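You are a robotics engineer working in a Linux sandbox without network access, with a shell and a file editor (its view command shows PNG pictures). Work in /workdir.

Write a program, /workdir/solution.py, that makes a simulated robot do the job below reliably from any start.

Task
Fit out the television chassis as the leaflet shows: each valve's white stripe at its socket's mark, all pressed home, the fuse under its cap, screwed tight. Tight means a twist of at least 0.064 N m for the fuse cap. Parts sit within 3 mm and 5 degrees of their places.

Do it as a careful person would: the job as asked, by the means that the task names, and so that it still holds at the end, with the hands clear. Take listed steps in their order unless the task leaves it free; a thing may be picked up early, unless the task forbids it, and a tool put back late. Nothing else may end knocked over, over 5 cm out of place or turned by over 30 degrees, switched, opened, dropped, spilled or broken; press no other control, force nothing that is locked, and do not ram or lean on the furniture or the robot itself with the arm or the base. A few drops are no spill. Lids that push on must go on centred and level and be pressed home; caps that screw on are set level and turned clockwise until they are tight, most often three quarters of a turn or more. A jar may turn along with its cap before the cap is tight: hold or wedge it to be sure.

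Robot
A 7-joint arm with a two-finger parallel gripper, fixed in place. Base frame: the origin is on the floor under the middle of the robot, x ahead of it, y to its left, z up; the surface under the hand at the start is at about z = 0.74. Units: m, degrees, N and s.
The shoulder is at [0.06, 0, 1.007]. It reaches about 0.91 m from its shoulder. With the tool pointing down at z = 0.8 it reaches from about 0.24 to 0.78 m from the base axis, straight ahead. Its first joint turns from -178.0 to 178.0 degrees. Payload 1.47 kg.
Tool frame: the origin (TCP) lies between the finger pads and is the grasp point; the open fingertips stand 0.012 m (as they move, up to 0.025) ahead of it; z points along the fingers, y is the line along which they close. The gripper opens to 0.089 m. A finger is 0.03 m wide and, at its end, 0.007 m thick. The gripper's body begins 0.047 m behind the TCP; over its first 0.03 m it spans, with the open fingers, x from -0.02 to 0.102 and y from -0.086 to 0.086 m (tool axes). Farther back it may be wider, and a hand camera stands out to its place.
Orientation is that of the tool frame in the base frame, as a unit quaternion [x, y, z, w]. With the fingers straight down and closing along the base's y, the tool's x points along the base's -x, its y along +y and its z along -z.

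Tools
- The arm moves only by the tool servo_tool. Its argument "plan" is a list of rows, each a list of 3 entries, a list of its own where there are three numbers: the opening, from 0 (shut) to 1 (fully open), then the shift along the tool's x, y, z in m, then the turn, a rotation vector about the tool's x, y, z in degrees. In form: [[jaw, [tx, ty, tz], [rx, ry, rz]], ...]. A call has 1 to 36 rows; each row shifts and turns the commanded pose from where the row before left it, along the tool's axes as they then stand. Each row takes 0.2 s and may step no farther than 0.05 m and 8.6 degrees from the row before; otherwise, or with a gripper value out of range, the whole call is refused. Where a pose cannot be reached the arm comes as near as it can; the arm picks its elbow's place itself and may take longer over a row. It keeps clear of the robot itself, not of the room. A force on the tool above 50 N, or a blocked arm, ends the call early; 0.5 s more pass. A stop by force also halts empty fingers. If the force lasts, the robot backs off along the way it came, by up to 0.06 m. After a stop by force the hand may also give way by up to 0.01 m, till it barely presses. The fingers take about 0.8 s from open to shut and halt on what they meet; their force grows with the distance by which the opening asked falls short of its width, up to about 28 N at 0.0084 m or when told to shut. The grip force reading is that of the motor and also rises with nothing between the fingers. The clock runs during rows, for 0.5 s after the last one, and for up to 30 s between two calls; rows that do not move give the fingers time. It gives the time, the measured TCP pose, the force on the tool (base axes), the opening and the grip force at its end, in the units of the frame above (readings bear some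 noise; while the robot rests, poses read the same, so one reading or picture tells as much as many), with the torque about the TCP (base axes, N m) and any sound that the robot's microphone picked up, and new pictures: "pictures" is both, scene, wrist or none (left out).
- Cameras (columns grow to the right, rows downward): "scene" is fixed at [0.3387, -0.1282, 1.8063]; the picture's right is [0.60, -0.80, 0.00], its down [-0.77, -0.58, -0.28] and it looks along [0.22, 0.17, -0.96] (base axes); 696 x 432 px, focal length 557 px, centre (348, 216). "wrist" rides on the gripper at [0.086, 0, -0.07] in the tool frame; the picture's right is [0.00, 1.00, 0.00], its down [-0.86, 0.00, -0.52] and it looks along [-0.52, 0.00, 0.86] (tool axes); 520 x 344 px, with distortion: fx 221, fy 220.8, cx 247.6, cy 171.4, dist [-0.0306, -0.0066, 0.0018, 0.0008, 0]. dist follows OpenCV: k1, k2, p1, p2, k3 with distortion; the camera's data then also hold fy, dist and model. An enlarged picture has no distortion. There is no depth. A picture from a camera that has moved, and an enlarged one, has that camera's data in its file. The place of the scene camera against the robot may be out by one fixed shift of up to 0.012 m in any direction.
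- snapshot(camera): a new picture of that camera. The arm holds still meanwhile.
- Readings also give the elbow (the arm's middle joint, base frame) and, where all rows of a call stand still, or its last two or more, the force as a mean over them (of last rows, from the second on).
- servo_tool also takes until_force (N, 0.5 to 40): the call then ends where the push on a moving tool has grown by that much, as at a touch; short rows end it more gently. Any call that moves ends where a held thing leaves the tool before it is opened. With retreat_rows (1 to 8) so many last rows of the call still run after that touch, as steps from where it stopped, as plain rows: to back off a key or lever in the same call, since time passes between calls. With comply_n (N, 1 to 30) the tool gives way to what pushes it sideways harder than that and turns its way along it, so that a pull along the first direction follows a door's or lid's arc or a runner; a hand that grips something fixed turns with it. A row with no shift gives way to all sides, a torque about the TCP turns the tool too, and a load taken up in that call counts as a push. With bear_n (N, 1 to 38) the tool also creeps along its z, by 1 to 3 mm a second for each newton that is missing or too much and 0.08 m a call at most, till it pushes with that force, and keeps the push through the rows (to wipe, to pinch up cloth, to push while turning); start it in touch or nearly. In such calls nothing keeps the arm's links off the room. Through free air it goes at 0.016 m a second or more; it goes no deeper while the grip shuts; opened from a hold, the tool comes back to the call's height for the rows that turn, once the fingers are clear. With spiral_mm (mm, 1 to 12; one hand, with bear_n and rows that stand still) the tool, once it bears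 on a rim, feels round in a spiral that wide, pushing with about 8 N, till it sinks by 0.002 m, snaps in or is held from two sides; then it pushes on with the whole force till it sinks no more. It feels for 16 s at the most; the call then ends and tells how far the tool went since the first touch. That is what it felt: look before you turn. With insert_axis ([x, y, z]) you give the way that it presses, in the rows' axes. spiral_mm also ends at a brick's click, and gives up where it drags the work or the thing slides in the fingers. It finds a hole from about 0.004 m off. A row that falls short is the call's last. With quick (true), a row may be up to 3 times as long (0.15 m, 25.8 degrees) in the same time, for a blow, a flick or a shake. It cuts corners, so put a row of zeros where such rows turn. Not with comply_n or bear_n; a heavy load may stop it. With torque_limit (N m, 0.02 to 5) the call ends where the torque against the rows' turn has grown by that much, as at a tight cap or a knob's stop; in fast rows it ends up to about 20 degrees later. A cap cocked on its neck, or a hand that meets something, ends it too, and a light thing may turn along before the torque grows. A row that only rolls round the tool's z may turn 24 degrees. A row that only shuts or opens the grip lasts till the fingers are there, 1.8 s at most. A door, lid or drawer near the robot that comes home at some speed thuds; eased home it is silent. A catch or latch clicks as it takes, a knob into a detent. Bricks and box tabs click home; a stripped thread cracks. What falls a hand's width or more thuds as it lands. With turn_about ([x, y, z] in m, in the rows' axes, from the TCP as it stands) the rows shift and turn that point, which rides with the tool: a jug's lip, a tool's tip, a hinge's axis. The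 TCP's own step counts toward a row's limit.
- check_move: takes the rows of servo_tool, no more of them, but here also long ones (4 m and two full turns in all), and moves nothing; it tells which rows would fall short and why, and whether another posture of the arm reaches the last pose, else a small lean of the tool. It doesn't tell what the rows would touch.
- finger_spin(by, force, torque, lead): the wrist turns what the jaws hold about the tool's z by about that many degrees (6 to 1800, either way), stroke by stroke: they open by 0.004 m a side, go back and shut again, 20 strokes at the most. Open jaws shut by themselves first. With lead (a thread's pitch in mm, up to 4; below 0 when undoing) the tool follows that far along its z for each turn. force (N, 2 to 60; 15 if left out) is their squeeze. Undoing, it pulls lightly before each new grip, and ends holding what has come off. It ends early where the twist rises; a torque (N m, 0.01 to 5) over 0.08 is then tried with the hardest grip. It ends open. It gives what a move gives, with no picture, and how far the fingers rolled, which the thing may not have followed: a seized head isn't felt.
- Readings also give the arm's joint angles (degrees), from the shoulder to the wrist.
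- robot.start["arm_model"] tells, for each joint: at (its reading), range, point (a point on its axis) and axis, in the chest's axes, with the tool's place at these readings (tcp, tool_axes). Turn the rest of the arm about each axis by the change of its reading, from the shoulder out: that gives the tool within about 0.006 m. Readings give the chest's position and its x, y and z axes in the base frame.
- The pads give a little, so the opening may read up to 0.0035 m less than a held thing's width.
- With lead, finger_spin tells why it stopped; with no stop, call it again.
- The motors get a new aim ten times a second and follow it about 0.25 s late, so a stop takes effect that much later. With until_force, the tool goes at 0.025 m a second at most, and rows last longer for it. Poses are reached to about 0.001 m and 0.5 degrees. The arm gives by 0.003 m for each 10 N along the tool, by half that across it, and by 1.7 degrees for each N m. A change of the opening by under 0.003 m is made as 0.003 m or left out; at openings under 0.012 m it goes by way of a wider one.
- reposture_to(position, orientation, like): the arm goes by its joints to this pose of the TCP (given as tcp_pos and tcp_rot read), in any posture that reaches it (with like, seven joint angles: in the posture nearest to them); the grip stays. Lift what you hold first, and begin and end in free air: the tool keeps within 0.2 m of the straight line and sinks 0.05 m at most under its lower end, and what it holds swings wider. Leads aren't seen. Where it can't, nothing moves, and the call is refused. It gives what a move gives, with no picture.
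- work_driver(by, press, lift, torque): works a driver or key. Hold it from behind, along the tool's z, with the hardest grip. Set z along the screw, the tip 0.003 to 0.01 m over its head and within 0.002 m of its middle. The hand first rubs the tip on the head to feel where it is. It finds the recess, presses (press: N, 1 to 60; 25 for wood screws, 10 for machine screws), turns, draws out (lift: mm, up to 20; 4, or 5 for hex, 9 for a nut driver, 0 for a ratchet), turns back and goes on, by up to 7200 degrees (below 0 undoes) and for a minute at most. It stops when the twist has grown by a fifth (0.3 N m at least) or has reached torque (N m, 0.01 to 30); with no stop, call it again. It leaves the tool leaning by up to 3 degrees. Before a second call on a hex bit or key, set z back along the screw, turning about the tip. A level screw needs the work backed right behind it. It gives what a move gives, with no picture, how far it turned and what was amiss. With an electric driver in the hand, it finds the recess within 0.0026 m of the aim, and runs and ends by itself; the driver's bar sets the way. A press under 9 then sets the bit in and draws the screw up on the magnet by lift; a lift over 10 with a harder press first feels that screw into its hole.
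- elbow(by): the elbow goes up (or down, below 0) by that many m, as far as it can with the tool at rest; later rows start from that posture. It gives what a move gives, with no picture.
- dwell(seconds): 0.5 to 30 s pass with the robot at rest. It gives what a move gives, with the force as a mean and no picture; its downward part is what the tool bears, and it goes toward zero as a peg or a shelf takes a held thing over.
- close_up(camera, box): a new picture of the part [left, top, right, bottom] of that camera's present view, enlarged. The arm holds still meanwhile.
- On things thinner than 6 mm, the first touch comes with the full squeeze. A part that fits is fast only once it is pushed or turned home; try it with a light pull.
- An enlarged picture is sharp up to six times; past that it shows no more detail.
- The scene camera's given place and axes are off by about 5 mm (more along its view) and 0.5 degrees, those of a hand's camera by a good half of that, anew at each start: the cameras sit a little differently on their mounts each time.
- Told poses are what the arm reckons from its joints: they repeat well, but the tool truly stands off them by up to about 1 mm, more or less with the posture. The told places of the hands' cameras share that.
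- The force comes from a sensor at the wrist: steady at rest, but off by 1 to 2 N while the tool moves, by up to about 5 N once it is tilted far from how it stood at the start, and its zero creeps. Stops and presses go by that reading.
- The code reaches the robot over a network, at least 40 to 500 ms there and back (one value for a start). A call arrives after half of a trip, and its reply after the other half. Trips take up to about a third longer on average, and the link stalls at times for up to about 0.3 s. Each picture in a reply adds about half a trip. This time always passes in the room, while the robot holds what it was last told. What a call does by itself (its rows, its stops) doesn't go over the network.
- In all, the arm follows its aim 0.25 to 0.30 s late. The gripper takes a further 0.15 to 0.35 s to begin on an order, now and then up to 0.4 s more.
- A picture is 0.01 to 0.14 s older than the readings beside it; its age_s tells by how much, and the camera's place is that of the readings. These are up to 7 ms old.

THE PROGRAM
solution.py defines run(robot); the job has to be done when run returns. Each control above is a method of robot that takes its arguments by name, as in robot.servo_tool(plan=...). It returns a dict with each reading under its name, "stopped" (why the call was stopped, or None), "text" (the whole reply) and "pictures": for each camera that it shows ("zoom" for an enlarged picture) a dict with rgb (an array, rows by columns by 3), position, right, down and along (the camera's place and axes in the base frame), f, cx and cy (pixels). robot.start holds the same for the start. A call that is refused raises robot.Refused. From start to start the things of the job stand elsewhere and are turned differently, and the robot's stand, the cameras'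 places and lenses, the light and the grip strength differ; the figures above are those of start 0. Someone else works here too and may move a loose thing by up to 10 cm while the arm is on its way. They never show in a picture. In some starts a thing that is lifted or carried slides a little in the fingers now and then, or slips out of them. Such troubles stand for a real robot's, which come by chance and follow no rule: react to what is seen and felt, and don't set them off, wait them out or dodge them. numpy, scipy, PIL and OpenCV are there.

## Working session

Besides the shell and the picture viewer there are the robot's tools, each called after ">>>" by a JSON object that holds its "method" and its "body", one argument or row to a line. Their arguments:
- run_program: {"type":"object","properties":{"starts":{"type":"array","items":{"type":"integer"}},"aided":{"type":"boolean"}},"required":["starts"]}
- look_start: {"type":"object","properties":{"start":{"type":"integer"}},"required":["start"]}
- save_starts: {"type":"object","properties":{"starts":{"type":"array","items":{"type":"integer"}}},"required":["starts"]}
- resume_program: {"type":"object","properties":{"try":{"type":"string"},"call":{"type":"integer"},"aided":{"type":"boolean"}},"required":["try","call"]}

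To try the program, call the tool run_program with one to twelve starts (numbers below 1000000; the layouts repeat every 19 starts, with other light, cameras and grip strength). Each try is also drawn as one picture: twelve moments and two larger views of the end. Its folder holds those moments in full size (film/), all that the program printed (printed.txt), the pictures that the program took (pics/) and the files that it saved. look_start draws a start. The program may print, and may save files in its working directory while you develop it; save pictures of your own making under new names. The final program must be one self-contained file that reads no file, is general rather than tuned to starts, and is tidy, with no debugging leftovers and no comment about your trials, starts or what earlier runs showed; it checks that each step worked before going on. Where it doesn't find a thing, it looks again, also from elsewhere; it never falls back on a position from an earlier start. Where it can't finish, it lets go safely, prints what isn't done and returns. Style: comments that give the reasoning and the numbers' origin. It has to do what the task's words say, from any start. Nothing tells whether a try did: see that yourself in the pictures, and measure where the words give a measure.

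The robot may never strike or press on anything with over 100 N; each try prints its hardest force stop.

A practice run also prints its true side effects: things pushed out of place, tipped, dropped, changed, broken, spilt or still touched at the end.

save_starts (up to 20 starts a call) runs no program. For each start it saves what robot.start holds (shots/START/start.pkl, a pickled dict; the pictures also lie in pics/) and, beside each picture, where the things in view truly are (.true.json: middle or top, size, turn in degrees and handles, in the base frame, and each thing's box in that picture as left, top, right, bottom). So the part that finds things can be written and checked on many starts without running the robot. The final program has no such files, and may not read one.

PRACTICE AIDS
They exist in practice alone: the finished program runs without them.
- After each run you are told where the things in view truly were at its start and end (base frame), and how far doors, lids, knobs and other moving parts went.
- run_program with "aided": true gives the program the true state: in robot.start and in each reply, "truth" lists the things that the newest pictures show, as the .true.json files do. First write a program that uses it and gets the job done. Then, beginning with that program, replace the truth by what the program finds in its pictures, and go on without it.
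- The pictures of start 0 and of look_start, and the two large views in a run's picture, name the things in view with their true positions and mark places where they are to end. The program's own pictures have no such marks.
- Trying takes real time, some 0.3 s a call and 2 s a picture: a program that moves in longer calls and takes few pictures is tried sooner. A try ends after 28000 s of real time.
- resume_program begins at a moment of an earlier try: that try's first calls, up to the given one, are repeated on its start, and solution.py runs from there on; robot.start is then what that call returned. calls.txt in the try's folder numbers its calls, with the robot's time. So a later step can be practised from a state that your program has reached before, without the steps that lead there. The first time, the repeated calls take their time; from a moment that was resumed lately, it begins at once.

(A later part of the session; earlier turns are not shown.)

```bash
cd /workdir; cat src/60_plan.py
```

```text
# ---------------------------------------------------------------------------------------------
# Planning: how to hold a part, where to put it, and from where to look
# ---------------------------------------------------------------------------------------------

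STEEP = 16  # the most by which a grip may lean that presses a part right home
PLAY = 8 * MM  # the least by which the fingers open wider than a part
LEVEL_COSTS = np.array([0.9, 0.35, 0.1, 0, np.inf])  # tight to airy; level -1 is the last
RISES = (0, 0), (-5, 0), (-10, 0), (-12, 8), (-18, 0), (-24, 14), (-30, 0), (-42, 20)  # joints 2, 4


@functools.cache
def grips(kind, clamp):
    """Tool poses in a part's frame whose pads close in that way, with their costs and the angle
    between tool and axis. A grip costs by how little of the part lies well inside the pads."""
    tip, heights = fingertip(clamp.width), clamp.contacts[:, 2]
    sideways = np.array([2, 3.5, 5, 7.5, 10, 12.5, 15, 20]) * MM  # finer for shallow grips
    pitch, x, z = grid(clamp.pitches, np.r_[-sideways, 0, sideways],
                       np.arange(heights.min() - 0.02, heights.max() + 0.02, clamp.step)).T
    poses = pose(turn(Y, pitch + 180), np.c_[x, 0 * x, z]) @ shift(-tip * Z)
    across, _, along = np.moveaxis(apply(inverse(poses), clamp.contacts), -1, 0)
    depth = np.minimum(16 * MM - np.abs(across), np.minimum(tip - along, along - tip + 0.032))
    holds = np.clip((depth / MM - 1.5) / 5, 0, 1) / len(np.unique(clamp.contacts[:, 0]))
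    held = holds.sum(1) + 1e-9
    lever = np.abs(holds @ heights / held - apply(inverse(clamp.frame), kind.middle)[0, 2])
    costs = 6 / np.minimum(held, 24) + 12 * lever + 20 * np.abs(dot(holds, across)) / held
    poses, costs = clamp.frame @ poses[held > 3], costs[held > 3]
    # The rest of the part must keep clear of the pads, the links and the palm.
    across, aside, along = np.moveaxis(apply(inverse(poses), kind.shape.solids.skin(5 * MM)), -1, 0)
    wider = (np.abs(aside) > clamp.width / 2 + MM) & (np.abs(across) < 17 * MM)
    limits = np.where(wider, tip + MM, np.where(np.abs(across) < 0.02, tip - 0.048, -0.042))
    fits = (along > limits).all(1)
    return poses[fits], costs[fits], angle(poses[fits, :3, 2], -Z).round(1)


def spins(kind, R=np.eye(3)):
    """Turns about a part's axis that leave its shape alike; the first makes its y level.
    For a lying part they roll the tool, which matters more, so their steps are finer."""
    if kind is SELECTOR:
        return pose(turn(Z, np.array([0.0, 180])), np.zeros(3))
    first = azimuth(R[2]) if abs(R[2, 2]) < 0.999 else 0
    return pose(turn(Z, first + np.arange(0, 360, 15 if abs(R[2, 2]) > 0.5 else 5)), np.zeros(3))


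def slant_cost(poses):
    """The tool should point down and close level; it may not point up or roll beyond 46 degrees.
    Tilted past 60, the wrist lies low among the things and the force reads less well."""
    tilt, roll = angle(poses[..., :3, 2], -Z), np.abs(angle(poses[..., :3, 1], Z) - 90)
    cost = (tilt / 85) ** 2 + (np.maximum(tilt - 60, 0) / 25) ** 2 + (roll / 30) ** 2
    return np.where((tilt < 93) & (roll < 46), cost, np.inf)


def way_in(poses):
    """The steepest direction in the plane of the pads: open fingers pass a part along it."""
    return unit(Z - poses[..., 2, 1, None] * poses[..., :3, 1])


class Aim:
    """Poses that a part might be put in, each with its price, on the body ground. seat is the
    number of its seat if that is its home; pitches limit the angle between tool and axis; the
    part may be let go as much as slack above the pose."""

    def __init__(self, ground, targets, prices, pitches=(0, 180), seat=None, slack=0.0):
        self.ground, self.pitches, self.seat, self.slack = ground, pitches, seat, slack
        self.targets = np.reshape(targets, (-1, 4, 4))
        self.prices = prices + np.zeros(len(self.targets))


class Move:
    """A part taken with a grip (the tool's pose in its frame) to one of an aim's targets."""

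    def __init__(self, part, aim):
        self.part, self.aim, self.cost = part, aim, np.inf
        self.keyed = aim.seat is not None and part.kind in VALVES  # else it may arrive spun
        self.grip = self.width = self.target = self.pick_joints = self.place_joints = None


def cheapest(moves):
    return min(moves, key=lambda move: move.cost)


class Planner:
    def __init__(self, bench, kinematics):
        self.bench, self.kinematics = bench, kinematics
        self.spent = []  # tool poses that have led nowhere; those like them cost more

    def room(self, *without):
        """The room round all bodies but these. It ends behind the leaflet and 0.34 m beside
        the mat, where the walls are. Until the bench is known, it is taken as full."""
        bench, shoulder = self.bench, self.kinematics.shoulder
        stand = Shape().rod(120, -300, 70).solids.placed(shift(shoulder))
        outlines = [*stand.outlines()]
        if bench.leaflet and bench.mat and bench.parts:
            outlines += [*bench.solids(bench.table, bench.leaflet, *without).outlines()]
            corners = apply(bench.leaflet.T, LEAFLET_CORNERS)
            outlines += [*np.linspace(corners[[0, 1, 4, 5]], corners[[2, 3, 2, 3]], 60)]
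            floor, back, middle = bench.table.T[2, 3], corners[:, 0].max() + 0.02, bench.mat.middle
        elif bench.chassis:
            middle = bench.chassis.middle
            floor, back = middle[2] + 0.1, middle[0] + 0.27
        else:
            floor, back, middle = 0.92, 0.85, np.zeros(3)
        return Room(outlines, floor, grid((-0.1, back), middle[1] + np.array([-0.63, 0.7]), [0]))

    def posture_costs(self, poses, room, like=None):
        """Postures and their costs for poses from which the arm can also rise by 5 cm."""
        joints, costs = self.kinematics.postures(poses, room, like)
        good = np.isfinite(costs)
        raised, extra = self.kinematics.postures(shift(0.05 * Z) @ poses[good], room, joints[good])
        swing_ = np.abs(raised - joints[good]).max(1)
        costs[good] += np.where(np.isfinite(extra) & (swing_ < 40), (swing_ / 40) ** 2, np.inf)
        return joints, costs

    def margin_costs(self, poses, room, hand):
        """What the nearness of things costs at these poses and on the way in."""
        levels = room.level(hand, poses)
        for back in (0.015, 0.04):
            rolled = (levels >= 0) & (np.abs(poses[:, 2, 1]) > 0.05)
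            before = shift(back * way_in(poses[rolled])) @ poses[rolled]
            levels[rolled] = np.minimum(levels[rolled], room.level(hand, before))
        return LEVEL_COSTS[levels]

    def rate(self, poses, costs, room, hand, limit, first_only=False, like=None):
        """Add to the costs of tool poses those of posture and margins; inf where the sum is
        not under the limit. With first_only, just the cheapest is sure to be worked out."""
        shape = costs.shape
        poses, costs = poses.reshape(-1, 4, 4), costs.ravel()
        left = np.flatnonzero((costs < limit) & self.kinematics.plausible(poses))
        left = left[room.clear(hand, poses[left], Room.TIGHT, strides=(61, 11))]
        joints, totals = np.zeros((len(poses), 7)), np.full(len(poses), np.inf)
        joints[left], extra = self.posture_costs(poses[left], room, like)
        costs = costs[left] + extra
        for spent in self.spent:
            costs += 1.5 * (np.abs((poses[left] - spent) * [1, 1, 1, 8]).max((1, 2)) < 0.2)
        for some in np.array_split(np.argsort(costs), len(costs) // 150 + 1):
            some = some[costs[some] < (min(limit, totals.min()) if first_only else limit)]
            if not len(some):
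                break
            totals[left[some]] = costs[some] + self.margin_costs(poses[left[some]], room, hand)
        return joints.reshape(shape + (7,)), totals.reshape(shape)

    def best_move(self, part, aim, room, limit=np.inf):
        """The cheapest move under the limit for this aim; its cost is inf if there is none."""
        move = Move(part, aim)
        for clamp in part.kind.clamps:
            self.improve(move, clamp, room, limit)
        return move

    def improve(self, move, clamp, room, limit):
        """Try a clamp's grips for a move, in the order of the least that they can cost."""
        part, aim, kind = move.part, move.aim, move.part.kind
        table, costs, pitch = grips(kind, clamp)
        allowed = (aim.pitches[0] <= pitch) & (pitch <= aim.pitches[1])
        table, costs = table[allowed], costs[allowed] + aim.prices.min()
        turned = spins(kind, part.T[:3, :3])[:, None] @ table
        slants = slant_cost(part.T @ turned)
        arriving = turned if move.keyed else spins(kind)[:, None] @ table
        bounds = costs + slants.min(0) + slant_cost(aim.targets[0] @ arriving).min(0)
        order = np.argsort(bounds)[:np.isfinite(bounds).sum()]
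        hand = hand_for(clamp.width, PLAY)
        for some in np.array_split(order, len(order) // 60 + 1):
            limit = min(limit, move.cost)
            if not len(some) or bounds[some[0]] >= limit:
                break
            pick_joints, picks = self.rate(part.T @ turned[:, some], costs[some] + slants[:, some],
                                           room, hand, limit)
            good = np.isfinite(picks.min(0))
            if not good.any():
                continue
            some, pick_joints, picks = some[good], pick_joints[:, good], picks[:, good]
            places = shift(aim.slack * Z) @ aim.targets[:, None, None] @ arriving[:, some]
            so_far = (picks if move.keyed else picks.min(0)) + slant_cost(places)
            so_far += (aim.prices - aim.prices.min())[:, None, None]
            place_joints, totals = self.rate(places, so_far, room, hand, limit, first_only=True)
            if totals.min() < limit:
                k, s, j = np.unravel_index(totals.argmin(), totals.shape)
                spin = s if move.keyed else picks[:, j].argmin()
                move.cost, move.grip, move.width = totals.min(), turned[spin, some[j]], clamp.width
                move.target = aim.targets[k] @ arriving[s, some[j]] @ inverse(move.grip)
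                move.pick_joints, move.place_joints = pick_joints[spin, j], place_joints[k, s, j]

    def open_spots(self, part, count):
        """The best few free places on the bare table or mat, and their prices: they should be
        well away from other things and at an easy reach of about 0.42 m."""
        bench = self.bench
        places = bench.bare[norm(bench.bare - part.middle) > 0.04]
        gaps = bench.solids(bench.table, bench.mat, part).distances(places + 0.015 * Z).min(0)
        prices = (12 * np.maximum(0.11 - gaps, 0) + 4 * np.abs(self.reach(places) - 0.42)
                  + 0.5 * norm(places - part.middle))
        best = np.argsort(prices)[:count]
        best = best[gaps[best] > part.kind.size + 0.01]
        return places[best], prices[best]

    def raised_spots(self, part, ground, spots):
        """Those of a fixture's spots (in its frame, mm) that are free and within the reach of a
        tool that points straight down, and their prices."""
        places = apply(ground.T, np.array(spots) * MM)
        gaps = solids_of(self.bench.parts).distances(places + 0.015 * Z).min(0)
        good = (gaps > part.kind.width / 2 + 0.006) & (self.reach(places) < 0.7)
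        return places[good], self.reach(places[good]) + 8 * np.maximum(0.06 - gaps[good], 0)

    def reach(self, places):
        return norm((places - self.kinematics.shoulder)[..., :2])

    def flat_spots(self, part):
        """For each body that a part may be set down on: the body, its spots and their prices.
        On a ledge, a small part can be held with the tool lower down than on the table."""
        bench = self.bench
        ledges = (bench.rack, RACK_LEDGES), (bench.chassis, CHASSIS_LEDGES)
        return [(bench.table, *self.open_spots(part, 8))] + [
            (ground, *self.raised_spots(part, ground, spots))
            for ground, spots in ledges if part.kind.small]

    def home_aims(self, part, seat):
        """Home, best in a grip from straight above. Small parts may be held far aslant; they
        are then only set in loosely, since the fingers would meet the seat, and pressed later."""
        kind, chassis, home = part.kind, self.bench.chassis, self.bench.seat_pose(part.kind, seat)
        aims = [Aim(chassis, home, 0, (0, 1), seat), Aim(chassis, home, 0.7, (2, STEEP), seat),
                Aim(chassis, home, 1.2, (STEEP, 93), seat, kind.loose)]
        return aims[:1 if kind is FUSE_CAP else 2 + kind.small]  # screwing needs a straight grip

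    def standing_aims(self, part):
        """Upright, from where a grip from above can take it home. Valves stand in the rack."""
        spots = self.flat_spots(part) if part.kind in (CAN, TOP_CAP, FUSE_CAP, KNOB) else []
        if part.kind in VALVES:
            spots = [(self.bench.rack, *self.raised_spots(part, self.bench.rack, RACK_HOLES))]
        price = 4 if part.axis[2] > 0.999 else 1  # what stands already gains little
        return [Aim(ground, shift(places), prices + price, (0, 93), slack=MM)
                for ground, places, prices in spots if len(places)]

    def lying_aims(self, part):
        """Lying at any heading; the selector can do so on its broad or its narrow side."""
        for side in [turn(Y, 90), turn(X, 90)][:1 + (part.kind is SELECTOR)]:
            turns = turn(Z, np.arange(0, 360, 30.0))[:, None] @ side
            lift = lowest(part.kind, side) * Z
            for ground, places, prices in self.flat_spots(part):
                if len(places):
                    yield Aim(ground, pose(turns, places[:4] + lift) @ shift(-part.kind.middle),
                              np.tile(prices[:4], len(turns)), slack=4 * MM)

    def detour(self, part, rest, goal, room, limit):
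        """The first of two moves, which lays the part down so that the second can reach the goal;
        it bears the cost of both. The second is planned backward. Mostly one of the two is the
        hard one, so each in turn chooses where the part is to lie."""
        there = part_at(part.kind, shift(goal.slack * Z) @ goal.targets[goal.prices.argmin()])
        price = goal.prices.min() + 0.5
        onward = self.best_move(there, Aim(None, rest.targets, rest.prices + price, goal.pitches),
                                room, limit - 1)
        if onward.cost == np.inf:
            return onward
        fitted = self.best_move(part, Aim(rest.ground, onward.target, onward.cost, slack=rest.slack),
                                room, limit)
        first = self.best_move(part, rest, room, min(limit, fitted.cost) - onward.cost + 1)
        if first.cost < np.inf:
            first.cost = self.best_move(there, Aim(None, first.target, first.cost + price,
                                                   goal.pitches), room, limit).cost
        return cheapest([fitted, first])

    def next_move(self, part, seat=None, without=()):
        """The best next move for a part on its way to that seat, or, with no seat, to a place
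        where it is handy. A valve goes home only from standing, with its stripe measured."""
        room, kind = self.room(part, *without), part.kind
        standing = self.standing_aims(part)
        ready = seat is not None and (kind not in VALVES or part.keyed)
        best = Move(part, Aim(None, [], 0))
        for aim in (self.home_aims(part, seat) if ready else []) + standing:
            best = cheapest([best, self.best_move(part, aim, room, best.cost)])
        if best.cost > 4.5:
            goals = standing + self.home_aims(part, seat or 0)[2:]
            for rest, goal in itertools.product(self.lying_aims(part), goals):
                best = cheapest([best, self.detour(part, rest, goal, room, best.cost)])
        return best

    def viewpoint(self, place, wish, radius, distances, camera, joints, part=None, facing=None):
        """A tool pose and posture from which the camera sees a place, or None.

        wish is the direction toward the camera, facing the heading of the tool's x if that
        matters. What lies within radius of the place should show above the fingers: between
        -7 and 40 degrees off the tool's axis. Directions cost by how much of the part is hidden.
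        """
        tilts, turns = grid(np.arange(0, 71, 10), np.arange(0, 360, 15)).T
        directions = np.r_[[wish], turn(Z, turns) @ turn(Y, tilts) @ Z]
        directions = np.unique(directions[angle(directions, wish) < 36].round(6), axis=0)
        costs = (angle(directions, wish) / 16) ** 2
        if part:
            skin, others = part.solids.skin(0.01), self.bench.solids(part)
            for k, direction in enumerate(directions):
                front = skin[(skin - part.middle) @ direction > -0.2 * part.kind.size]
                costs[k] += 6 * others.hide(front, place + distances[0] * direction).mean()
        half = min(np.degrees(np.arctan(radius / distances[0])), 23.5)
        k, distance, ray, roll = grid(np.arange(len(directions)), distances,
                                      np.linspace(half - 7, 40 - half, 3), np.arange(0, 360, 15)).T
        k = k.astype(int)
        R = swing(Z, directions)[k] @ turn(Z, roll) @ turn(X, 180) @ turn(Y, ray)
        poses = pose(R, place + distance[:, None] * directions[k]) @ shift(-camera[:3, 3])
        costs = costs[k] + 10 * (distance - distances[0]) + (angle(R[:, :, 2], -Z) / 70) ** 2
        if facing is not None:
            costs += (wrap(roll - facing) / 40) ** 2
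        room, hand, best, least = self.room(), hand_for(FULL_OPENING), None, np.inf
        order = np.argsort(costs)
        for some in np.array_split(order, len(order) // 700 + 1):
            if costs[some[0]] > least - 0.3:
                break
            some = some[self.kinematics.plausible(poses[some])]
            postures, extra = self.kinematics.postures(poses[some], room, joints)
            totals = costs[some] + extra
            good = np.flatnonzero(totals < least)
            good = good[room.clear(hand, poses[some[good]], Room.AIRY)]
            if len(good):
                k = good[totals[good].argmin()]
                best, least = (poses[some[k]], postures[k]), totals[k]
        return best

    def way_out(self, tool, joints, room, hand):
        """The nearest pose on the way up from this one that is well clear, or else the
        clearest that the arm reaches, and its posture."""
        poses = shift(np.arange(0, 0.2, 0.005)[:, None] * way_in(tool)) @ tool
        postures, costs = self.kinematics.postures(poses, room, joints)
        steps = np.abs(np.diff(postures, axis=0, prepend=postures[:1])).max(1)
        reached = np.logical_and.accumulate(np.isfinite(costs) & (steps < 10)).sum()
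        if not reached:
            return tool, joints
        levels = room.level(hand, poses[:reached])
        k = min(levels.argmax() + 1, reached - 1) if levels.max() >= 0 else reached - 1
        return poses[k], postures[k]

    def route(self, start, end, room, hand):
        """Postures to go through, straight in the joints, from start to end; None if there is
        no way. Where the straight way is blocked, the arm rises at one end or both."""
        def leg(a, b, level):
            poses, core = self.kinematics.forward(np.linspace(a, b, int(np.abs(b - a).max()) + 3))
            if level >= 0 and not (room.clear(hand, poses, level).all()
                                   and room.above(core, Room.ARM).min() > -0.02):
                return None
            # reposture_to takes another way if the tool would stray 0.2 m or sink 0.05 m.
            tips = poses[:, :3, 3]
            if (norm(tips - np.linspace(tips[0], tips[-1], len(tips))).max() > 0.12
                    or tips[:, 2].min() < tips[[0, -1], 2].min() - 0.03):
                return leg(a, (a + b) / 2, -1) + leg((a + b) / 2, b, -1)
            return [b] if np.abs(b - a).max() > 0 else []

        def raised(joints):
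            tool, core = self.kinematics.forward(joints[None])
            level = room.level(hand, tool)[0] if room.above(core, Room.ARM).min() > -0.02 else -1
            for second, fourth in RISES:
                high = joints + [0, second, 0, fourth, 0, 0, 0]
                if (high > self.kinematics.low - 5).all() and leg(joints, high, level) is not None:
                    yield -second, high

        pairs = sorted(itertools.product(raised(start), raised(end)),
                       key=lambda pair: pair[0][0] + pair[1][0])
        for level in (Room.AIRY, Room.ROOMY):
            for (_, a), (_, b) in pairs:
                middle = leg(a, b, level)
                if middle is not None:
                    return leg(start, a, -1) + middle + leg(b, end, -1) or [end]
        return None
```

```bash
cd /workdir; cat src/50_space.py; cat dev/ed.py
```

```text
# ---------------------------------------------------------------------------------------------
# The robot's shape and reach, and the free room round it
# ---------------------------------------------------------------------------------------------

FULL_OPENING = 88.9 * MM


def knuckle_angle(opening):
    """Each finger rides on a 55 mm link, which points straight ahead at an opening of 18 mm."""
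    return np.arccos((opening / MM / 2 - 9) / 55)


def fingertip(opening):
    """How far the fingertips stand ahead of the TCP: 12 mm when open, 25 mm at the most."""
    return (55 * np.sin(knuckle_angle(opening)) - 30) * MM


class Hand:
    """Solids that enclose the gripper at all openings from narrow to wide, and points on them.

    Each point has a grade, the least margin that it must keep (see Room): the fingers may come
    closest to things, then their links, then the body, camera and wrist.
    """

    def __init__(self, narrow, wide):
        inner, outer, tip = narrow / MM / 2, wide / MM / 2, fingertip(narrow) / MM
        elbow = 35 + 54.5 * np.cos(knuckle_angle(wide) - np.radians(30))  # 86 mm when open
        fingers, links = Shape(), Shape()
        for side in (1, -1):
            fingers.solid((-16, side * inner, tip - 10), (16, side * (outer + 8), tip))
            fingers.solid((-16, side * inner, tip - 38), (16, side * (outer + 11.5), tip - 10))
            links.solid((-16, side * inner, tip - 53), (16, side * (outer + 20), tip - 38))
            links.solid((-16, side * inner, -47), (16, side * (outer + 34), tip - 53))
        links.solid((-18, -elbow, -100), (18, elbow, min(tip - 62, -47)))
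        body = (Shape().solid((-22, -53, -77), (22, 53, -47)).solid((-38, -53, -150), (38, 53, -77))
                .solid((72, -16, -100), (106, 16, -62)).solid((38, -12, -140), (80, 12, -85))
                .rod(58, -180, -150).rod(46, -290, -180))
        self.fingers = Solids.join([fingers.solids, links.solids])
        skins = fingers.solids.skin(7 * MM), links.solids.skin(14 * MM), body.solids.skin(28 * MM)
        self.points = np.concatenate(skins)
        self.grades = np.repeat([0, 1, 2], [len(skin) for skin in skins])

    def holding(self, shape, T):
        """This hand with a shape held at the pose T in the tool's frame."""
        hand, skin = copy.copy(self), apply(T, shape.solids.skin(8 * MM))
        hand.points, hand.grades = np.r_[self.points, skin], np.r_[self.grades, [0] * len(skin)]
        return hand


@functools.cache
def hand_for(opening, play=0):
    return Hand(opening, min(opening + play, FULL_OPENING))


class Room:
    """Free room as maps of heights, one for each margin. Nothing on the bench overhangs, so
    whatever is clear here can also be lifted straight up."""
    CORNER, CELLS = np.array([-0.1, -0.9]), (1300, 1800)  # cells of 1 mm
    ASIDE, ABOVE = (2, 4, 8, 16, 64), (1, 2, 6, 14, 60)  # margins in mm; the last is the arm's
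    TIGHT, SNUG, ROOMY, AIRY, ARM = range(5)

    def __init__(self, outlines, floor, limits):
        """outlines: sets of points, each blocking all under its hull; limits: the same for the
        part of the floor that is free at all."""
        def paint(outline, height):
            corners = ((outline[:, :2] - self.CORNER) / MM - 0.5)[:, ::-1] * 16
            cv2.fillConvexPoly(heights, cv2.convexHull(corners.astype(np.int32)),
                               height / MM * 10, shift=4)

        heights = np.full(self.CELLS, 30000, np.int16)  # in tenths of a mm
        paint(limits, floor)
        for outline in sorted(outlines, key=lambda outline: outline[:, 2].max()):
            paint(outline, outline[:, 2].max())
        octagon = np.ones((5, 5), np.uint8)
        octagon[::4, ::4] = 0
        maps = []
        for aside, above in zip(np.diff((0, *self.ASIDE)), self.ABOVE):
            heights = cv2.dilate(heights, octagon, iterations=int(aside) // 2)
            maps.append(heights + 10 * above)
        self.maps = np.array(maps)

    def above(self, points, grades):
        """How far points lie above all that is within their margins."""
        cells = ((points[..., :2] - self.CORNER) / MM).astype(np.int32)
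        rows, columns = (np.clip(cells[..., k], 0, self.CELLS[k] - 1) for k in (0, 1))
        return points[..., 2] - self.maps[grades, rows, columns] * (MM / 10)

    def clear(self, hand, poses, level, strides=(61, 11, 1)):
        """Which poses of the hand keep at least the margin of that level. A sample of its
        points weeds out most of the others quickly."""
        clear = np.ones(len(poses), bool)
        grades = np.maximum(hand.grades, level)
        for stride in strides:
            left = np.flatnonzero(clear)
            for some in np.array_split(left, len(left) // (500 * stride) + 1):
                points = apply(poses[some], hand.points[::stride])
                clear[some] = self.above(points, grades[::stride]).min(1) > 0
        return clear

    def level(self, hand, poses):
        """The highest level at which each pose is clear, or -1."""
        levels = np.full(len(poses), -1)
        for level in range(self.ARM):
            left = np.flatnonzero(levels == level - 1)
            levels[left] += self.clear(hand, poses[left], level)
        return levels


class Kinematics:
    """The arm as robot.start describes it. The third joint is kept at zero, so that upper arm
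    and forearm lie in one upright plane and the elbow stays high."""

    def __init__(self, start, tool):
        model = start["arm_model"]
        chest = pose(np.transpose(start["chest axes"]), start["chest position"])
        self.start_joints, self.start_tool = np.array(model["at"]), tool
        self.points = apply(chest, np.array(model["point"]))
        self.axes = unit(model["axis"] @ chest[:3, :3].T)
        self.low, self.high = np.array(model["range"]).T + [[6], [-6]]  # room for fine moves
        self.high[3], self.low[5] = 164, -62  # beyond these the hand comes near the arm itself
        self.shoulder, elbow, wrist = self.points[[1, 3, 5]]
        self.upper, self.lower = norm(elbow - self.shoulder), norm(wrist - elbow)
        self.upper_skew = np.radians(angle(elbow - self.shoulder, self.axes[2]))
        self.lower_skew = np.radians(angle(wrist - elbow, self.axes[4]))
        offset = apply(inverse(tool), wrist)[0]
        self.back, self.aside = -offset[2], norm(offset[:2])  # the wrist lies off the tool's axis

    def forward(self, joints):
        """Tool poses of postures (n, 7), and points along the core of forearm and wrist."""
        T, points, axes = np.eye(4), [], []
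        for point, axis, change in zip(self.points, self.axes, (joints - self.start_joints).T):
            R = turn(axis, change)
            T = T @ pose(R, point - R @ point)
            points.append(apply(T, point)[:, 0])
            axes.append(T[:, :3, :3] @ axis)
        core = [points[5] - back * axes[4] + side * axes[5]
                for back, side in ((0, -0.04), (0, 0.04), (0.1, -0.03), (0.1, 0.03), (0.2, 0))]
        return T @ self.start_tool, np.stack(core, 1)

    def plausible(self, poses):
        """A quick test that rules out most poses that are too far or too near."""
        reach = poses[:, :3, 3] - self.back * poses[:, :3, 2] - self.shoulder
        return (norm(reach) < self.upper + self.lower + self.aside) & (norm(reach[:, :2]) > 0.17)

    def arm_for(self, poses, phases):
        """Joints 1, 2 and 4, the forearm's axis and the sixth joint's axis, if the wrist lies
        off the tool's axis at these phases (which are readings of the last joint)."""
        x, y, z = (poses[..., :3, k] for k in range(3))
        out = np.cos(phases)[..., None] * x - np.sin(phases)[..., None] * y
        reach = poses[..., :3, 3] - self.back * z - self.aside * out - self.shoulder
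        span = norm(reach)
        bend = np.arccos(np.clip((span ** 2 - self.upper ** 2 - self.lower ** 2)
                                 / (2 * self.upper * self.lower), -1, 1))
        first = np.arctan2(reach[..., 1], reach[..., 0])
        second = (np.arccos(reach[..., 2] / span) - self.upper_skew
                  - np.arctan2(self.lower * np.sin(bend), self.upper + self.lower * np.cos(bend)))
        fourth = bend + self.upper_skew + self.lower_skew
        pitch = second + fourth
        forearm = np.stack([np.sin(pitch) * np.cos(first), np.sin(pitch) * np.sin(first),
                            np.cos(pitch)], -1)
        return first, second, fourth, forearm, cross(out, z)

    def solve(self, poses):
        """All postures that reach the poses: for each, the number of its pose and the joints.
        They lie at the phases where the sixth joint's axis is square to the forearm."""
        phases = np.linspace(-np.pi, np.pi, 25)
        skew = dot(*self.arm_for(poses[:, None], phases)[3:])
        numbers, k = np.nonzero(skew[:, :-1] * skew[:, 1:] < 0)
        share = skew[numbers, k] / (skew[numbers, k] - skew[numbers, k + 1])
        last = phases[k] + share * (phases[1] - phases[0])
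        first, second, fourth, forearm, hinge = self.arm_for(poses[numbers], last)
        left, z = heading(np.degrees(first) + 90), poses[numbers, :3, 2]
        fifth = np.arctan2(dot(cross(left, hinge), forearm), dot(left, hinge))
        sixth = np.arctan2(dot(cross(forearm, z), hinge), dot(forearm, z))
        joints = np.degrees(np.c_[first, second, 0 * first, fourth, fifth, sixth, last])
        good = ((joints > self.low) & (joints < self.high)).all(1)
        good &= joints[:, 3] > np.degrees(self.upper_skew + self.lower_skew) + 12  # not stretched
        return numbers[good], joints[good]

    def postures(self, poses, room, like=None):
        """The best posture for each pose that keeps the arm clear, and its cost (inf if there
        is none). Postures cost where the wrist is twisted or nearly straight, where the arm is
        nearly stretched or folded, and by their distance from the posture like."""
        numbers, joints = self.solve(poses)
        best, costs = np.zeros((len(poses), 7)), np.full(len(poses), np.inf)
        if len(joints):
            cost = ((joints[:, 4] / 120) ** 2 + 0.2 * (joints[:, 6] / 150) ** 4
                    + np.maximum(1 - np.abs(joints[:, 5]) / 25, 0) * 0.5
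                    + np.maximum(np.abs(joints[:, 3] - 100) - 50, 0) / 20)
            if like is not None:
                cost += np.abs(joints - (like if like.ndim == 1 else like[numbers])).max(1) / 100
            cost[room.above(self.forward(joints)[1], Room.ARM).min(1) < 0] = np.inf
            order = np.argsort(-cost)  # of several values for one place, the last one stays
            best[numbers[order]], costs[numbers[order]] = joints[order], cost[order]
        return best, costs
def edit(path,*pairs):
    p='/workdir/src/'+path if '/' not in path else path; s=open(p).read()
    for a,b in zip(pairs[::2],pairs[1::2]):
        assert s.count(a)==1,(path,s.count(a),a[:80]); s=s.replace(a,b)
    open(p,'w').write(s)
def between(path,a,b,new):
    p='/workdir/src/'+path if '/' not in path else path; s=open(p).read(); assert s.count(a)==1,(a,s.count(a)); i=s.index(a); j=s.index(b,i) if b else len(s)
    open(p,'w').write(s[:i]+new+s[j:])
```

```bash
cd /workdir; cat src/30_vision.py
```

```text
# ---------------------------------------------------------------------------------------------
# Seeing: pictures, and shapes fitted to them
# ---------------------------------------------------------------------------------------------

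class Optics:
    """What all pictures share: the error of the camera's mount (a shift and a rotation vector
    in the camera's axes), the hue of the chassis's grey, the colours against that, and the
    bodies that carry each ground colour, once they are known."""

    def __init__(self):
        self.mount = np.zeros(6)
        self.grey = np.zeros(2)
        self.colours = np.array([row[1:] for row in COLOURS], np.float32)
        self.grounds = {}


class View:
    """An enlarged (and so undistorted) wrist picture; in_front holds the hand's own solids."""

    def __init__(self, picture, optics, in_front):
        self.optics, self.in_front = optics, in_front
        self.size = np.array(np.shape(picture["rgb"])[1::-1]) // 2 * 2
        self.rgb = np.asarray(picture["rgb"])[:self.size[1], :self.size[0]]
        self.f = picture["f"]
        self.centre = np.array([picture["cx"], picture["cy"]]) - 0.5  # pixel centres are whole
        self.told_eye = np.array(picture["position"])
        self.told_axes = np.array([picture["right"], picture["down"], picture["along"]])
        self.contrast = self.shares = None
        self.remount()
        self.ignore([])

    def remount(self):
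        self.eye = self.told_eye + self.optics.mount[:3] @ self.told_axes
        self.axes = rotation(self.optics.mount[3:]).T @ self.told_axes

    def project(self, points):
        local = (points - self.eye) @ self.axes.T
        return self.centre + self.f * local[..., :2] / np.maximum(local[..., 2:], MM)

    def on_plane(self, pixels, height):
        ray = np.c_[(pixels - self.centre) / self.f, np.ones(len(pixels))] @ self.axes
        return self.eye + ray * (height - self.eye[2]) / np.minimum(ray[:, 2:], -0.01)

    def shows(self, points, border=3):
        pixels = self.project(points)
        return ((pixels > border) & (pixels < self.size - border)).all(-1)

    def sample(self, image, pixels):
        """Values of an image of this view's size at pixels (rows, columns, 2)."""
        return cv2.remap(image, pixels.astype(np.float32), None, cv2.INTER_LINEAR,
                         borderMode=cv2.BORDER_REPLICATE)

    def gradients(self):
        """Products gxx, gxy, gyy of the colour's gradient against the brightness nearby, in
        units of a weak edge: three times the grain, or 2 % a pixel. The offset of 20 keeps the
        grain of dark parts from counting."""
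        if self.contrast is None:
            image = cv2.GaussianBlur(self.rgb.astype(np.float32), (0, 0), 0.9)
            level = cv2.blur(cv2.blur(image, (9, 9)), (9, 9)) + 20
            gx, gy = (cv2.Sobel(image, -1, *order, scale=1 / 8) / level
                      for order in ((1, 0), (0, 1)))
            products = np.dstack([dot(gx, gx), dot(gx, gy), dot(gy, gy)])
            grain = np.median(products[::4, ::4, 0] + products[::4, ::4, 2])
            self.contrast = products / np.float32(max(9 * grain, 0.02 ** 2))
        return self.contrast

    def hues(self):
        """log(red / green), log(blue / green) and log brightness, at half the resolution."""
        small = cv2.resize(self.rgb.astype(np.float32), None, fx=0.5, fy=0.5,
                           interpolation=cv2.INTER_AREA)
        r, g, b = np.moveaxis(np.log(cv2.GaussianBlur(small, (0, 0), 0.6) + 4), -1, 0)
        grey = self.optics.grey
        return np.dstack([r - g - grey[0], b - g - grey[1], (r + g + b) / 3]).astype(np.float32)

    def cover(self, outlines):
        """A half-resolution mask of where the hulls of these sets of points show."""
        mask = np.zeros(self.size[::-1] // 2, np.uint8)
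        for outline in outlines:
            if ((outline - self.eye) @ self.axes[2]).max() > 0.02:
                corners = np.clip(self.project(outline) / 2, -5000, 5000).astype(np.int32)
                cv2.fillConvexPoly(mask, cv2.convexHull(corners), 1)
        return mask > 0

    def possible_grounds(self):
        """For each ground colour, a mask of where it may show, with two pixels to spare."""
        masks = [np.ones(self.size[::-1] // 2, bool)] * GROUNDS
        for name, bodies in self.optics.grounds.items():
            mask = self.cover(body.solids.outlines()[0] for body in bodies)
            masks[COLOUR_NAMES.index(name)] = binary_dilation(mask, iterations=2)
            if name == "mat":
                masks[COLOUR_NAMES.index("table")] = binary_dilation(~mask, iterations=2)
        return masks

    def features(self, possible):
        """The hues, with brightness taken against the light that falls on the ground nearby."""
        hues = self.hues()
        light = weight = 0
        for (mean, spread), where in zip(self.optics.colours[:GROUNDS], possible):
            off = (hues[..., :2] - mean[:2]) / spread[:2]
            match = np.exp(-dot(off, off) / 4) * where + np.float32(1e-4)
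            light, weight = light + match * (hues[..., 2] - mean[2]), weight + match
        blur = 0.1 * self.f / 2 / 4  # a tenth of a radian: some 3 cm on the bench
        both = cv2.resize(np.dstack([light, weight]), None, fx=0.25, fy=0.25,
                          interpolation=cv2.INTER_AREA)
        both = cv2.resize(cv2.GaussianBlur(both, (0, 0), blur), hues.shape[1::-1])
        hues[..., 2] -= both[..., 0] / both[..., 1]
        return hues

    def colour_shares(self):
        """For each pixel and colour, its chance (0 to 255). A part's colour competes only with
        the ground's, since parts share their colours; a ground colour competes with all."""
        if self.shares is None:
            possible = self.possible_grounds()
            features = self.features(possible)
            likely = np.zeros(features.shape[:2] + (len(COLOUR_NAMES),), np.float32)
            for (name, *_), (mean, spread) in zip(COLOURS, self.optics.colours):
                off = (features - mean) / spread
                density = (1 + dot(off, off) / 6) ** -4.5 / spread.prod()  # Student's t
                likely[..., COLOUR_NAMES.index(name)] += density
            likely[..., :GROUNDS] *= np.dstack(possible)
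            rivals = likely + likely[..., :GROUNDS].sum(-1, keepdims=True) + 12  # 12: any colour
            rivals[..., :GROUNDS] = likely.sum(-1, keepdims=True) + 12
            self.shares = (255 * likely / rivals).astype(np.uint8)
        return self.shares

    def cells(self, points):
        """Row and column of points in the half-resolution images."""
        pixels = ((self.project(points) + 0.5) / 2).astype(int)
        pixels = np.clip(pixels, 0, self.size // 2 - 1)
        return pixels[..., 1], pixels[..., 0]

    def ignore(self, outlines):
        """Let the colours of known things, and of the hand, not count in a search."""
        self.counts = ~self.cover([*outlines, *self.in_front.outlines()])

    def sees(self, points, solids):
        """Which points lie in the picture with nothing in front of them."""
        seen = self.shows(points)
        if seen.any():
            solids = Solids.join([solids, self.in_front])
            centre = points[seen].mean(0)
            radius = norm(points[seen] - centre).max() + 0.02
            solids = solids.near(np.linspace(centre, self.eye, 12), radius)
            seen[seen] = ~solids.hide(points[seen], self.eye)
        return seen


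COARSE = (4, 3, 3, 2, 2, 1.5, 1, 1, 0.7, 0.5)  # search widths (mm) from a guess some 5 mm off
FINE = (1.5, 1, 1, 0.7, 0.5, 0.4, 0.3, 0.3)
FLAT = np.eye(6)[[0, 1, 5]]  # motions of a thing that stays on its level
LEVEL = np.eye(6)[[0, 1, 2, 5]]
UPRIGHT = np.eye(6)[:3]


def visible_edges(body, view, others):
    """Indices of the body's edge points that the view shows."""
    edges, eye = body.shape.edges, apply(inverse(body.T), view.eye)[0]
    rays = unit(eye - edges[:, :3])
    first, second = dot(rays, edges[:, 6:9]), dot(rays, edges[:, 9:12])
    drawn = np.where(edges[:, 12] > 0, np.maximum(first, second) > 0.1, first * second < 0)
    chosen = np.flatnonzero(drawn & (np.abs(dot(rays, edges[:, 3:6])) < 0.95))
    chosen = chosen[view.sees(apply(body.T, edges[chosen, :3]), others)]
    if len(body.shape.solids.half) > 1:
        chosen = chosen[~body.shape.solids.hide(edges[chosen, :3], eye, own=True)]
    return chosen


def match_edges(body, view, chosen, spread):
    """Search the picture across each edge point for an edge that runs the same way.

    Returns the points, the directions searched, the offsets found along them and their
    support (0 to 1). Edges near the expected place count more, by a bell of that spread.
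    """
    edges = body.shape.edges[chosen]
    points = apply(body.T, edges[:, :3])
    tangents = edges[:, 3:6] @ body.T[:3, :3].T
    across = unit(cross(points - view.eye, tangents))
    pixels = view.project(points)
    normal = unit(view.project(points + 0.1 * MM * tangents) - pixels)[:, ::-1] * [-1, 1]
    scale = dot(view.project(points + 0.1 * MM * across) - pixels, normal) / (0.1 * MM)
    spread = np.maximum(spread * np.abs(scale), 0.7)[:, None]  # now in pixels
    reach = int(min(2.5 * spread.max() + 2, 45))
    steps = np.arange(-reach, reach + 1.0)
    g = view.sample(view.gradients(), pixels[:, None] + steps[:, None] * normal[:, None])
    nx, ny = normal[:, :1], normal[:, 1:]
    power = np.maximum(g[..., 0] * nx * nx + 2 * g[..., 1] * nx * ny + g[..., 2] * ny * ny, 0)
    strength = np.sqrt(power)
    aligned = np.maximum(power - 3 * (g[..., 0] + g[..., 2] - power), 0)[:, 1:-1]
    before, here, after = strength[:, :-2], strength[:, 1:-1], strength[:, 2:]
    peak = (here > before) & (here >= after)
    where = steps[1:-1] + peak * (after - before) / np.maximum(4 * here - 2 * (before + after), 1e-6)
    weight = peak * aligned / (aligned + 1) * np.exp(-0.5 * (where / spread) ** 2)
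    pull = weight * np.sqrt(here)  # between two edges, lean toward the stronger
    offsets = dot(pull, where) / (pull.sum(1) + 1e-9) / scale
    return points, across, offsets, weight.max(1)


def fit(body, views, others, spreads, free=None, with_mount=False):
    """Move the body till its edges lie on those of the pictures, from coarse to fine (mm).

    free: rows (move, spin) that span the motions allowed; all six if left out.
    with_mount: also correct the camera's mount, which needs views from all round.
    """
    free = np.eye(6) if free is None else np.array(free, float)
    count = len(free) + 6 * with_mount
    arm = max(0.015, body.shape.solids.half.max())
    damping = 0.3 * np.r_[free ** 2 @ np.repeat([1, arm ** 2], 3), np.repeat([0.03, 0.002], 3)]
    for step, spread in enumerate(spreads):
        if step % 3 == 0:
            chosen = [visible_edges(body, view, others) for view in views]
        normal, pull = np.diag(damping[:count]), np.zeros(count)
        for view, indices in zip(views, chosen):
            if len(indices):
                points, across, offsets, weights = match_edges(body, view, indices, spread * MM)
                J = np.c_[across, cross(points - body.middle, across)] @ free.T
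                if with_mount:
                    J = np.c_[J, -across @ view.axes.T,
                              -cross(points - view.eye, across) @ view.axes.T]
                normal += (J.T * weights) @ J
                pull += (J.T * weights) @ offsets
        # Soft matches pull only part of the way, so each step is lengthened.
        change = 1.4 * np.linalg.solve(normal, pull)
        motion = change[:len(free)] @ free
        body.T = nudge(body.T, motion[:3], motion[3:], body.middle)
        if with_mount:
            views[0].optics.mount += change[-6:]
            for view in views:
                view.remount()
    return body


def edge_support(body, views, others, spread=0.5):
    """The support of every edge point that the views show."""
    found = [match_edges(body, view, chosen, spread * MM)[3] for view in views
             for chosen in [visible_edges(body, view, others)] if len(chosen)]
    return np.concatenate(found) if found else np.zeros(1)


def find_stripe(valve_, views, others):
    """The angle by which a standing valve's stripe lies off its -x, and how far round the base
    from the camera it was seen; None if no view shows it.

    The stripe is 14 degrees wide and at least half as bright again as the base on both sides.
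    A millimetre across the view makes 4 degrees, so the valve is refitted in each view alone.
    """
    normals = heading(np.arange(360.0) + 180)
    points = 14.6 * MM * normals + np.arange(5, 17, 2)[:, None, None] * MM * Z
    found = []
    for view in views:
        toward = view.eye - valve_.T[:3, 3]
        across = np.r_[unit(cross(Z, toward)), 0, 0, 0]
        T = fit(part_at(valve_.kind, valve_.T), [view], others, FINE, [across]).T
        spots = apply(T, points.reshape(-1, 3))
        seen = view.sees(spots, others).reshape(-1, 360).mean(0) > 0.6
        green = view.sample(view.rgb[..., 1], view.project(spots).reshape(-1, 360, 2))
        level = np.log(np.median(green, axis=0) + 8)
        rise = np.roll(level, -3) - np.roll(level, 3)
        aside = angle(normals @ T[:3, :3].T, toward * [1, 1, 0])
        score = np.minimum(np.roll(rise, 7), -np.roll(rise, -7))
        score *= np.roll(seen, 10) * np.roll(seen, -10) * (aside < 62)
        if score.max() > 0.3 and angle(toward, Z) > 20:
            span = score.argmax() + np.arange(-13, 14)
            bright = level[span % 360] - max(level[span[[0, -1]] % 360])
            bright = np.clip(bright / bright.max(), 0.25, 0.75) - 0.25
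            found.append((aside[score.argmax()], wrap(np.average(span, weights=bright))))
    return min(found)[::-1] if found else None


def colour_match(shape, poses, views):
    """For each pose, the share of the shape's picture that has the right colour, less a part
    for such colour 4 mm outside its outline. Patches that do not count weigh a
    little against it, so that a glimpse is not taken for a match."""
    paint, edges = shape.paint, shape.edges[::len(shape.edges) // 130 * 2 + 1]
    colours = paint[:, 7].astype(int)
    outward, own = edges[:, 6:9] + edges[:, 9:12], np.unique(colours)
    centres = apply(poses, paint[:, :3].mean(0))[:, 0]
    sums = np.zeros((4, len(poses)))

    def add(row, which, points, weights, values):
        points = (poses[which, :3, :3] @ points[..., None])[..., 0] + poses[which, :3, 3]
        cells = view.cells(points)
        counts = view.counts[cells] * view.shows(points)
        sums[row] += np.bincount(which, weights * counts * values(cells) / 255, len(poses))
        sums[row + 1] += np.bincount(which, weights * (0.15 + 0.85 * counts), len(poses))

    for view in views:
        shown = np.flatnonzero(view.shows(centres, 10))
        for some in np.array_split(shown, len(shown) // 3000 + 1) if len(shown) else ():
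            shares = view.colour_shares()
            toward = (unit(view.eye - centres[some])[:, None] @ poses[some, :3, :3])[:, 0]
            facing = toward @ paint[:, 3:6].T
            rows, spots = np.nonzero(facing > 0.25)
            add(0, some[rows], paint[spots, :3], facing[rows, spots] * paint[spots, 6],
                lambda cells: shares[(*cells, colours[spots])])
            rows, spots = np.nonzero((toward @ edges[:, 6:9].T) * (toward @ edges[:, 9:12].T) < 0.04)
            aside = cross(cross(toward[rows], outward[spots]), toward[rows])
            add(2, some[rows], edges[spots, :3] + 4 * MM * unit(aside), 1,
                lambda cells: shares[cells][:, own].max(1))
    inside, outside = sums[::2] / np.maximum(sums[1::2], 1e-9)
    return inside * (1 - 0.7 * outside)


def mosaic(views, points, colours, unseen=0.0):
    """How far each point looks like one of the colours, as a mean over the views."""
    numbers = [COLOUR_NAMES.index(colour) for colour in colours]
    total, count = np.full(len(points), 1e-9 * unseen), np.full(len(points), 1e-9)
    for view in views:
        shown = np.flatnonzero(view.shows(points))
        shown = shown[view.counts[view.cells(points[shown])]]
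        shares = view.colour_shares()[view.cells(points[shown])]
        total[shown] += np.minimum(shares[:, numbers].sum(1) / 255, 1)
        count[shown] += 1
    return total / count


def median_hue(views, points):
    return np.median(np.concatenate([view.hues()[view.cells(points[view.shows(points)])][:, :2]
                                     for view in views]), axis=0)
```

```bash
cd /workdir; grep -h '^.\{20\} *!' runs/01[6-8]_*/log.txt | cut -c21- | sed 's/\[.*//' | sed 's/[0-9.]\+/N/g' | sort | uniq -c | sort -rn | head -20; grep -h finger_spin runs/016_start1/calls.txt runs/016_start0/calls.txt | head -5; grep -h -B3 -A3 finger_spin runs/016_start*/log.txt | head -30; cat dev/rp.py
```

```text
     33    ! servo_tool snap None 
      5    ! servo_tool None stopped in row N: the force on the tool changed by as much as was asked; the commanded pose now lies on the row's line, as far along as the tool got 
      2    ! servo_tool pop None 
      2    ! reposture_to None the held thing left the tool; the commanded pose is now the measured one 
      2    ! reposture_to None the arm was blocked; the commanded pose is now the measured one 
      1    ! servo_tool snap stopped in row N: the force on the tool passed its limit at N N (the readings are from after the stop); the commanded pose is now the measured one 
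      1    ! reposture_to None the force on the tool passed its limit at N N (the readings are from after the stop); the commanded pose is now the measured one 
      1    ! finger_spin None the twist at the wrist rose to the torque asked for 
2122 2706.6 s finger_spin
2123 2735.1 s finger_spin
2124 2771.1 s finger_spin
1594 2666 2116  362  chassis s218 [-0.1  0.1  0. ] [565.   77.4 785.5] -0.10
1596 2669 2118  363  slid s219 False fuse cap(510.0,209.5,819.7|t0 a-0 r0.00) T[ 0.   0.5 -0.7] t0 y-86.0
1604 2678 2126  363  press 4.8:0 3.0:-0 1.9:-0 0.7:-1 0.7:2 0.7:5 0.7:2 lat 1.9 off [0.2 0.3]
1664 2771 2129  363    ! finger_spin None the twist at the wrist rose to the torque asked for [0.0, 0.1, -0.6]
1671 2789 2142  366  chassis s221 [-0.6 -0.4  0. ] [564.5  77.  785.5] -0.19
1671 2789 2142  366  seat s220 0.1 0.0 0.0 fuse cap(509.9,209.2,811.8|t0 a-0 r0.60) T[ 1.1  0.8 -0.8] t0 y-80.0
1676 2801 2153  369  recognise s222 3 knob(513.4,-135.2,758.7|t0 a-7 r0.76) => knob(512.9,-135.3,758.7|t0 a6 r0.80) T[ 1.1  0.3 -1.7] t0 y95.0
import sys,time,glob,pickle,json; sys.path.insert(0,'dev')
from sol import *
from tv import draw,sheet,NAME
from PIL import Image
np.set_printoptions(suppress=True,linewidth=170,precision=2)
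KN={k.name:k for k in KINDS}
class Run:
    def __init__(s,run):
        s.run=glob.glob('runs/'+run.replace('_','_start') if 'start' not in run else run)[0]
        s.S,s.PICS,s.start=pickle.load(open(s.run+'/states.pkl','rb')); s.files=sorted(glob.glob(s.run+'/pics/*_zoom.png'),key=lambda f:int(f.split('/')[-1].split('_')[0]))
        s.kin=Kinematics(s.start,pose(Rotation.from_quat(s.start['tcp_rot']).as_matrix(),s.start['tcp_pos']))
    def state(s,n):
        st=s.S[n]; b=Bench(); b.optics.mount=st['mount'].copy(); b.optics.grey=st['grey']; b.optics.colours=st['colours']; b.bare=st['bare']
        for k,sh in dict(chassis=CHASSIS,table=TABLE,mat=MAT,rack=RACK,block=BLOCK,leaflet=LEAFLET).items():
            if k in st['fixtures']: setattr(b,k,Body(sh,st['fixtures'][k].copy()))
        if b.leaflet: b.optics.grounds=dict(chassis=[b.chassis],mat=[b.mat],wood=[b.rack,b.block])
        for name,T,seat,keyed in st['parts']:
            p=part_at(KN[name],T.copy()); p.seat=seat; p.keyed=keyed; b.parts.append(p)
        part=None
        if 'part' in st:
            name,T=st['part']; same=[p for p in b.parts if p.kind.name==name and np.allclose(p.T,T)]
            part=same[0] if same else part_at(KN[name],T.copy())
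        s.b=b; s.st=st; s.P=Planner(b,s.kin); return b,part
    def view(s,n):
        f=s.files[n-1]; d=json.load(open(f[:-4]+'.json')); d['rgb']=np.array(Image.open(f).convert('RGB')); tool,w,truth=s.PICS[n]
        v=View(d,s.b.optics,hand_for(round(w,3)).fingers.placed(tool)); v.n=n; v.tool=tool; v.truth=truth; return v
    def views(s): return [s.view(n) for n in s.st['views']]
def D(p): return 'None' if p is None else '%s(%.1f,%.1f,%.1f|t%.0f a%.0f r%.2f)' % (p.kind.name, *p.middle * 1e3, angle(p.axis, Z), azimuth(p.axis if abs(p.axis[2]) < .999 else p.T[:3, 0]), p.rating)grep: runs/016_start0/calls.txt: No such file or directory
```

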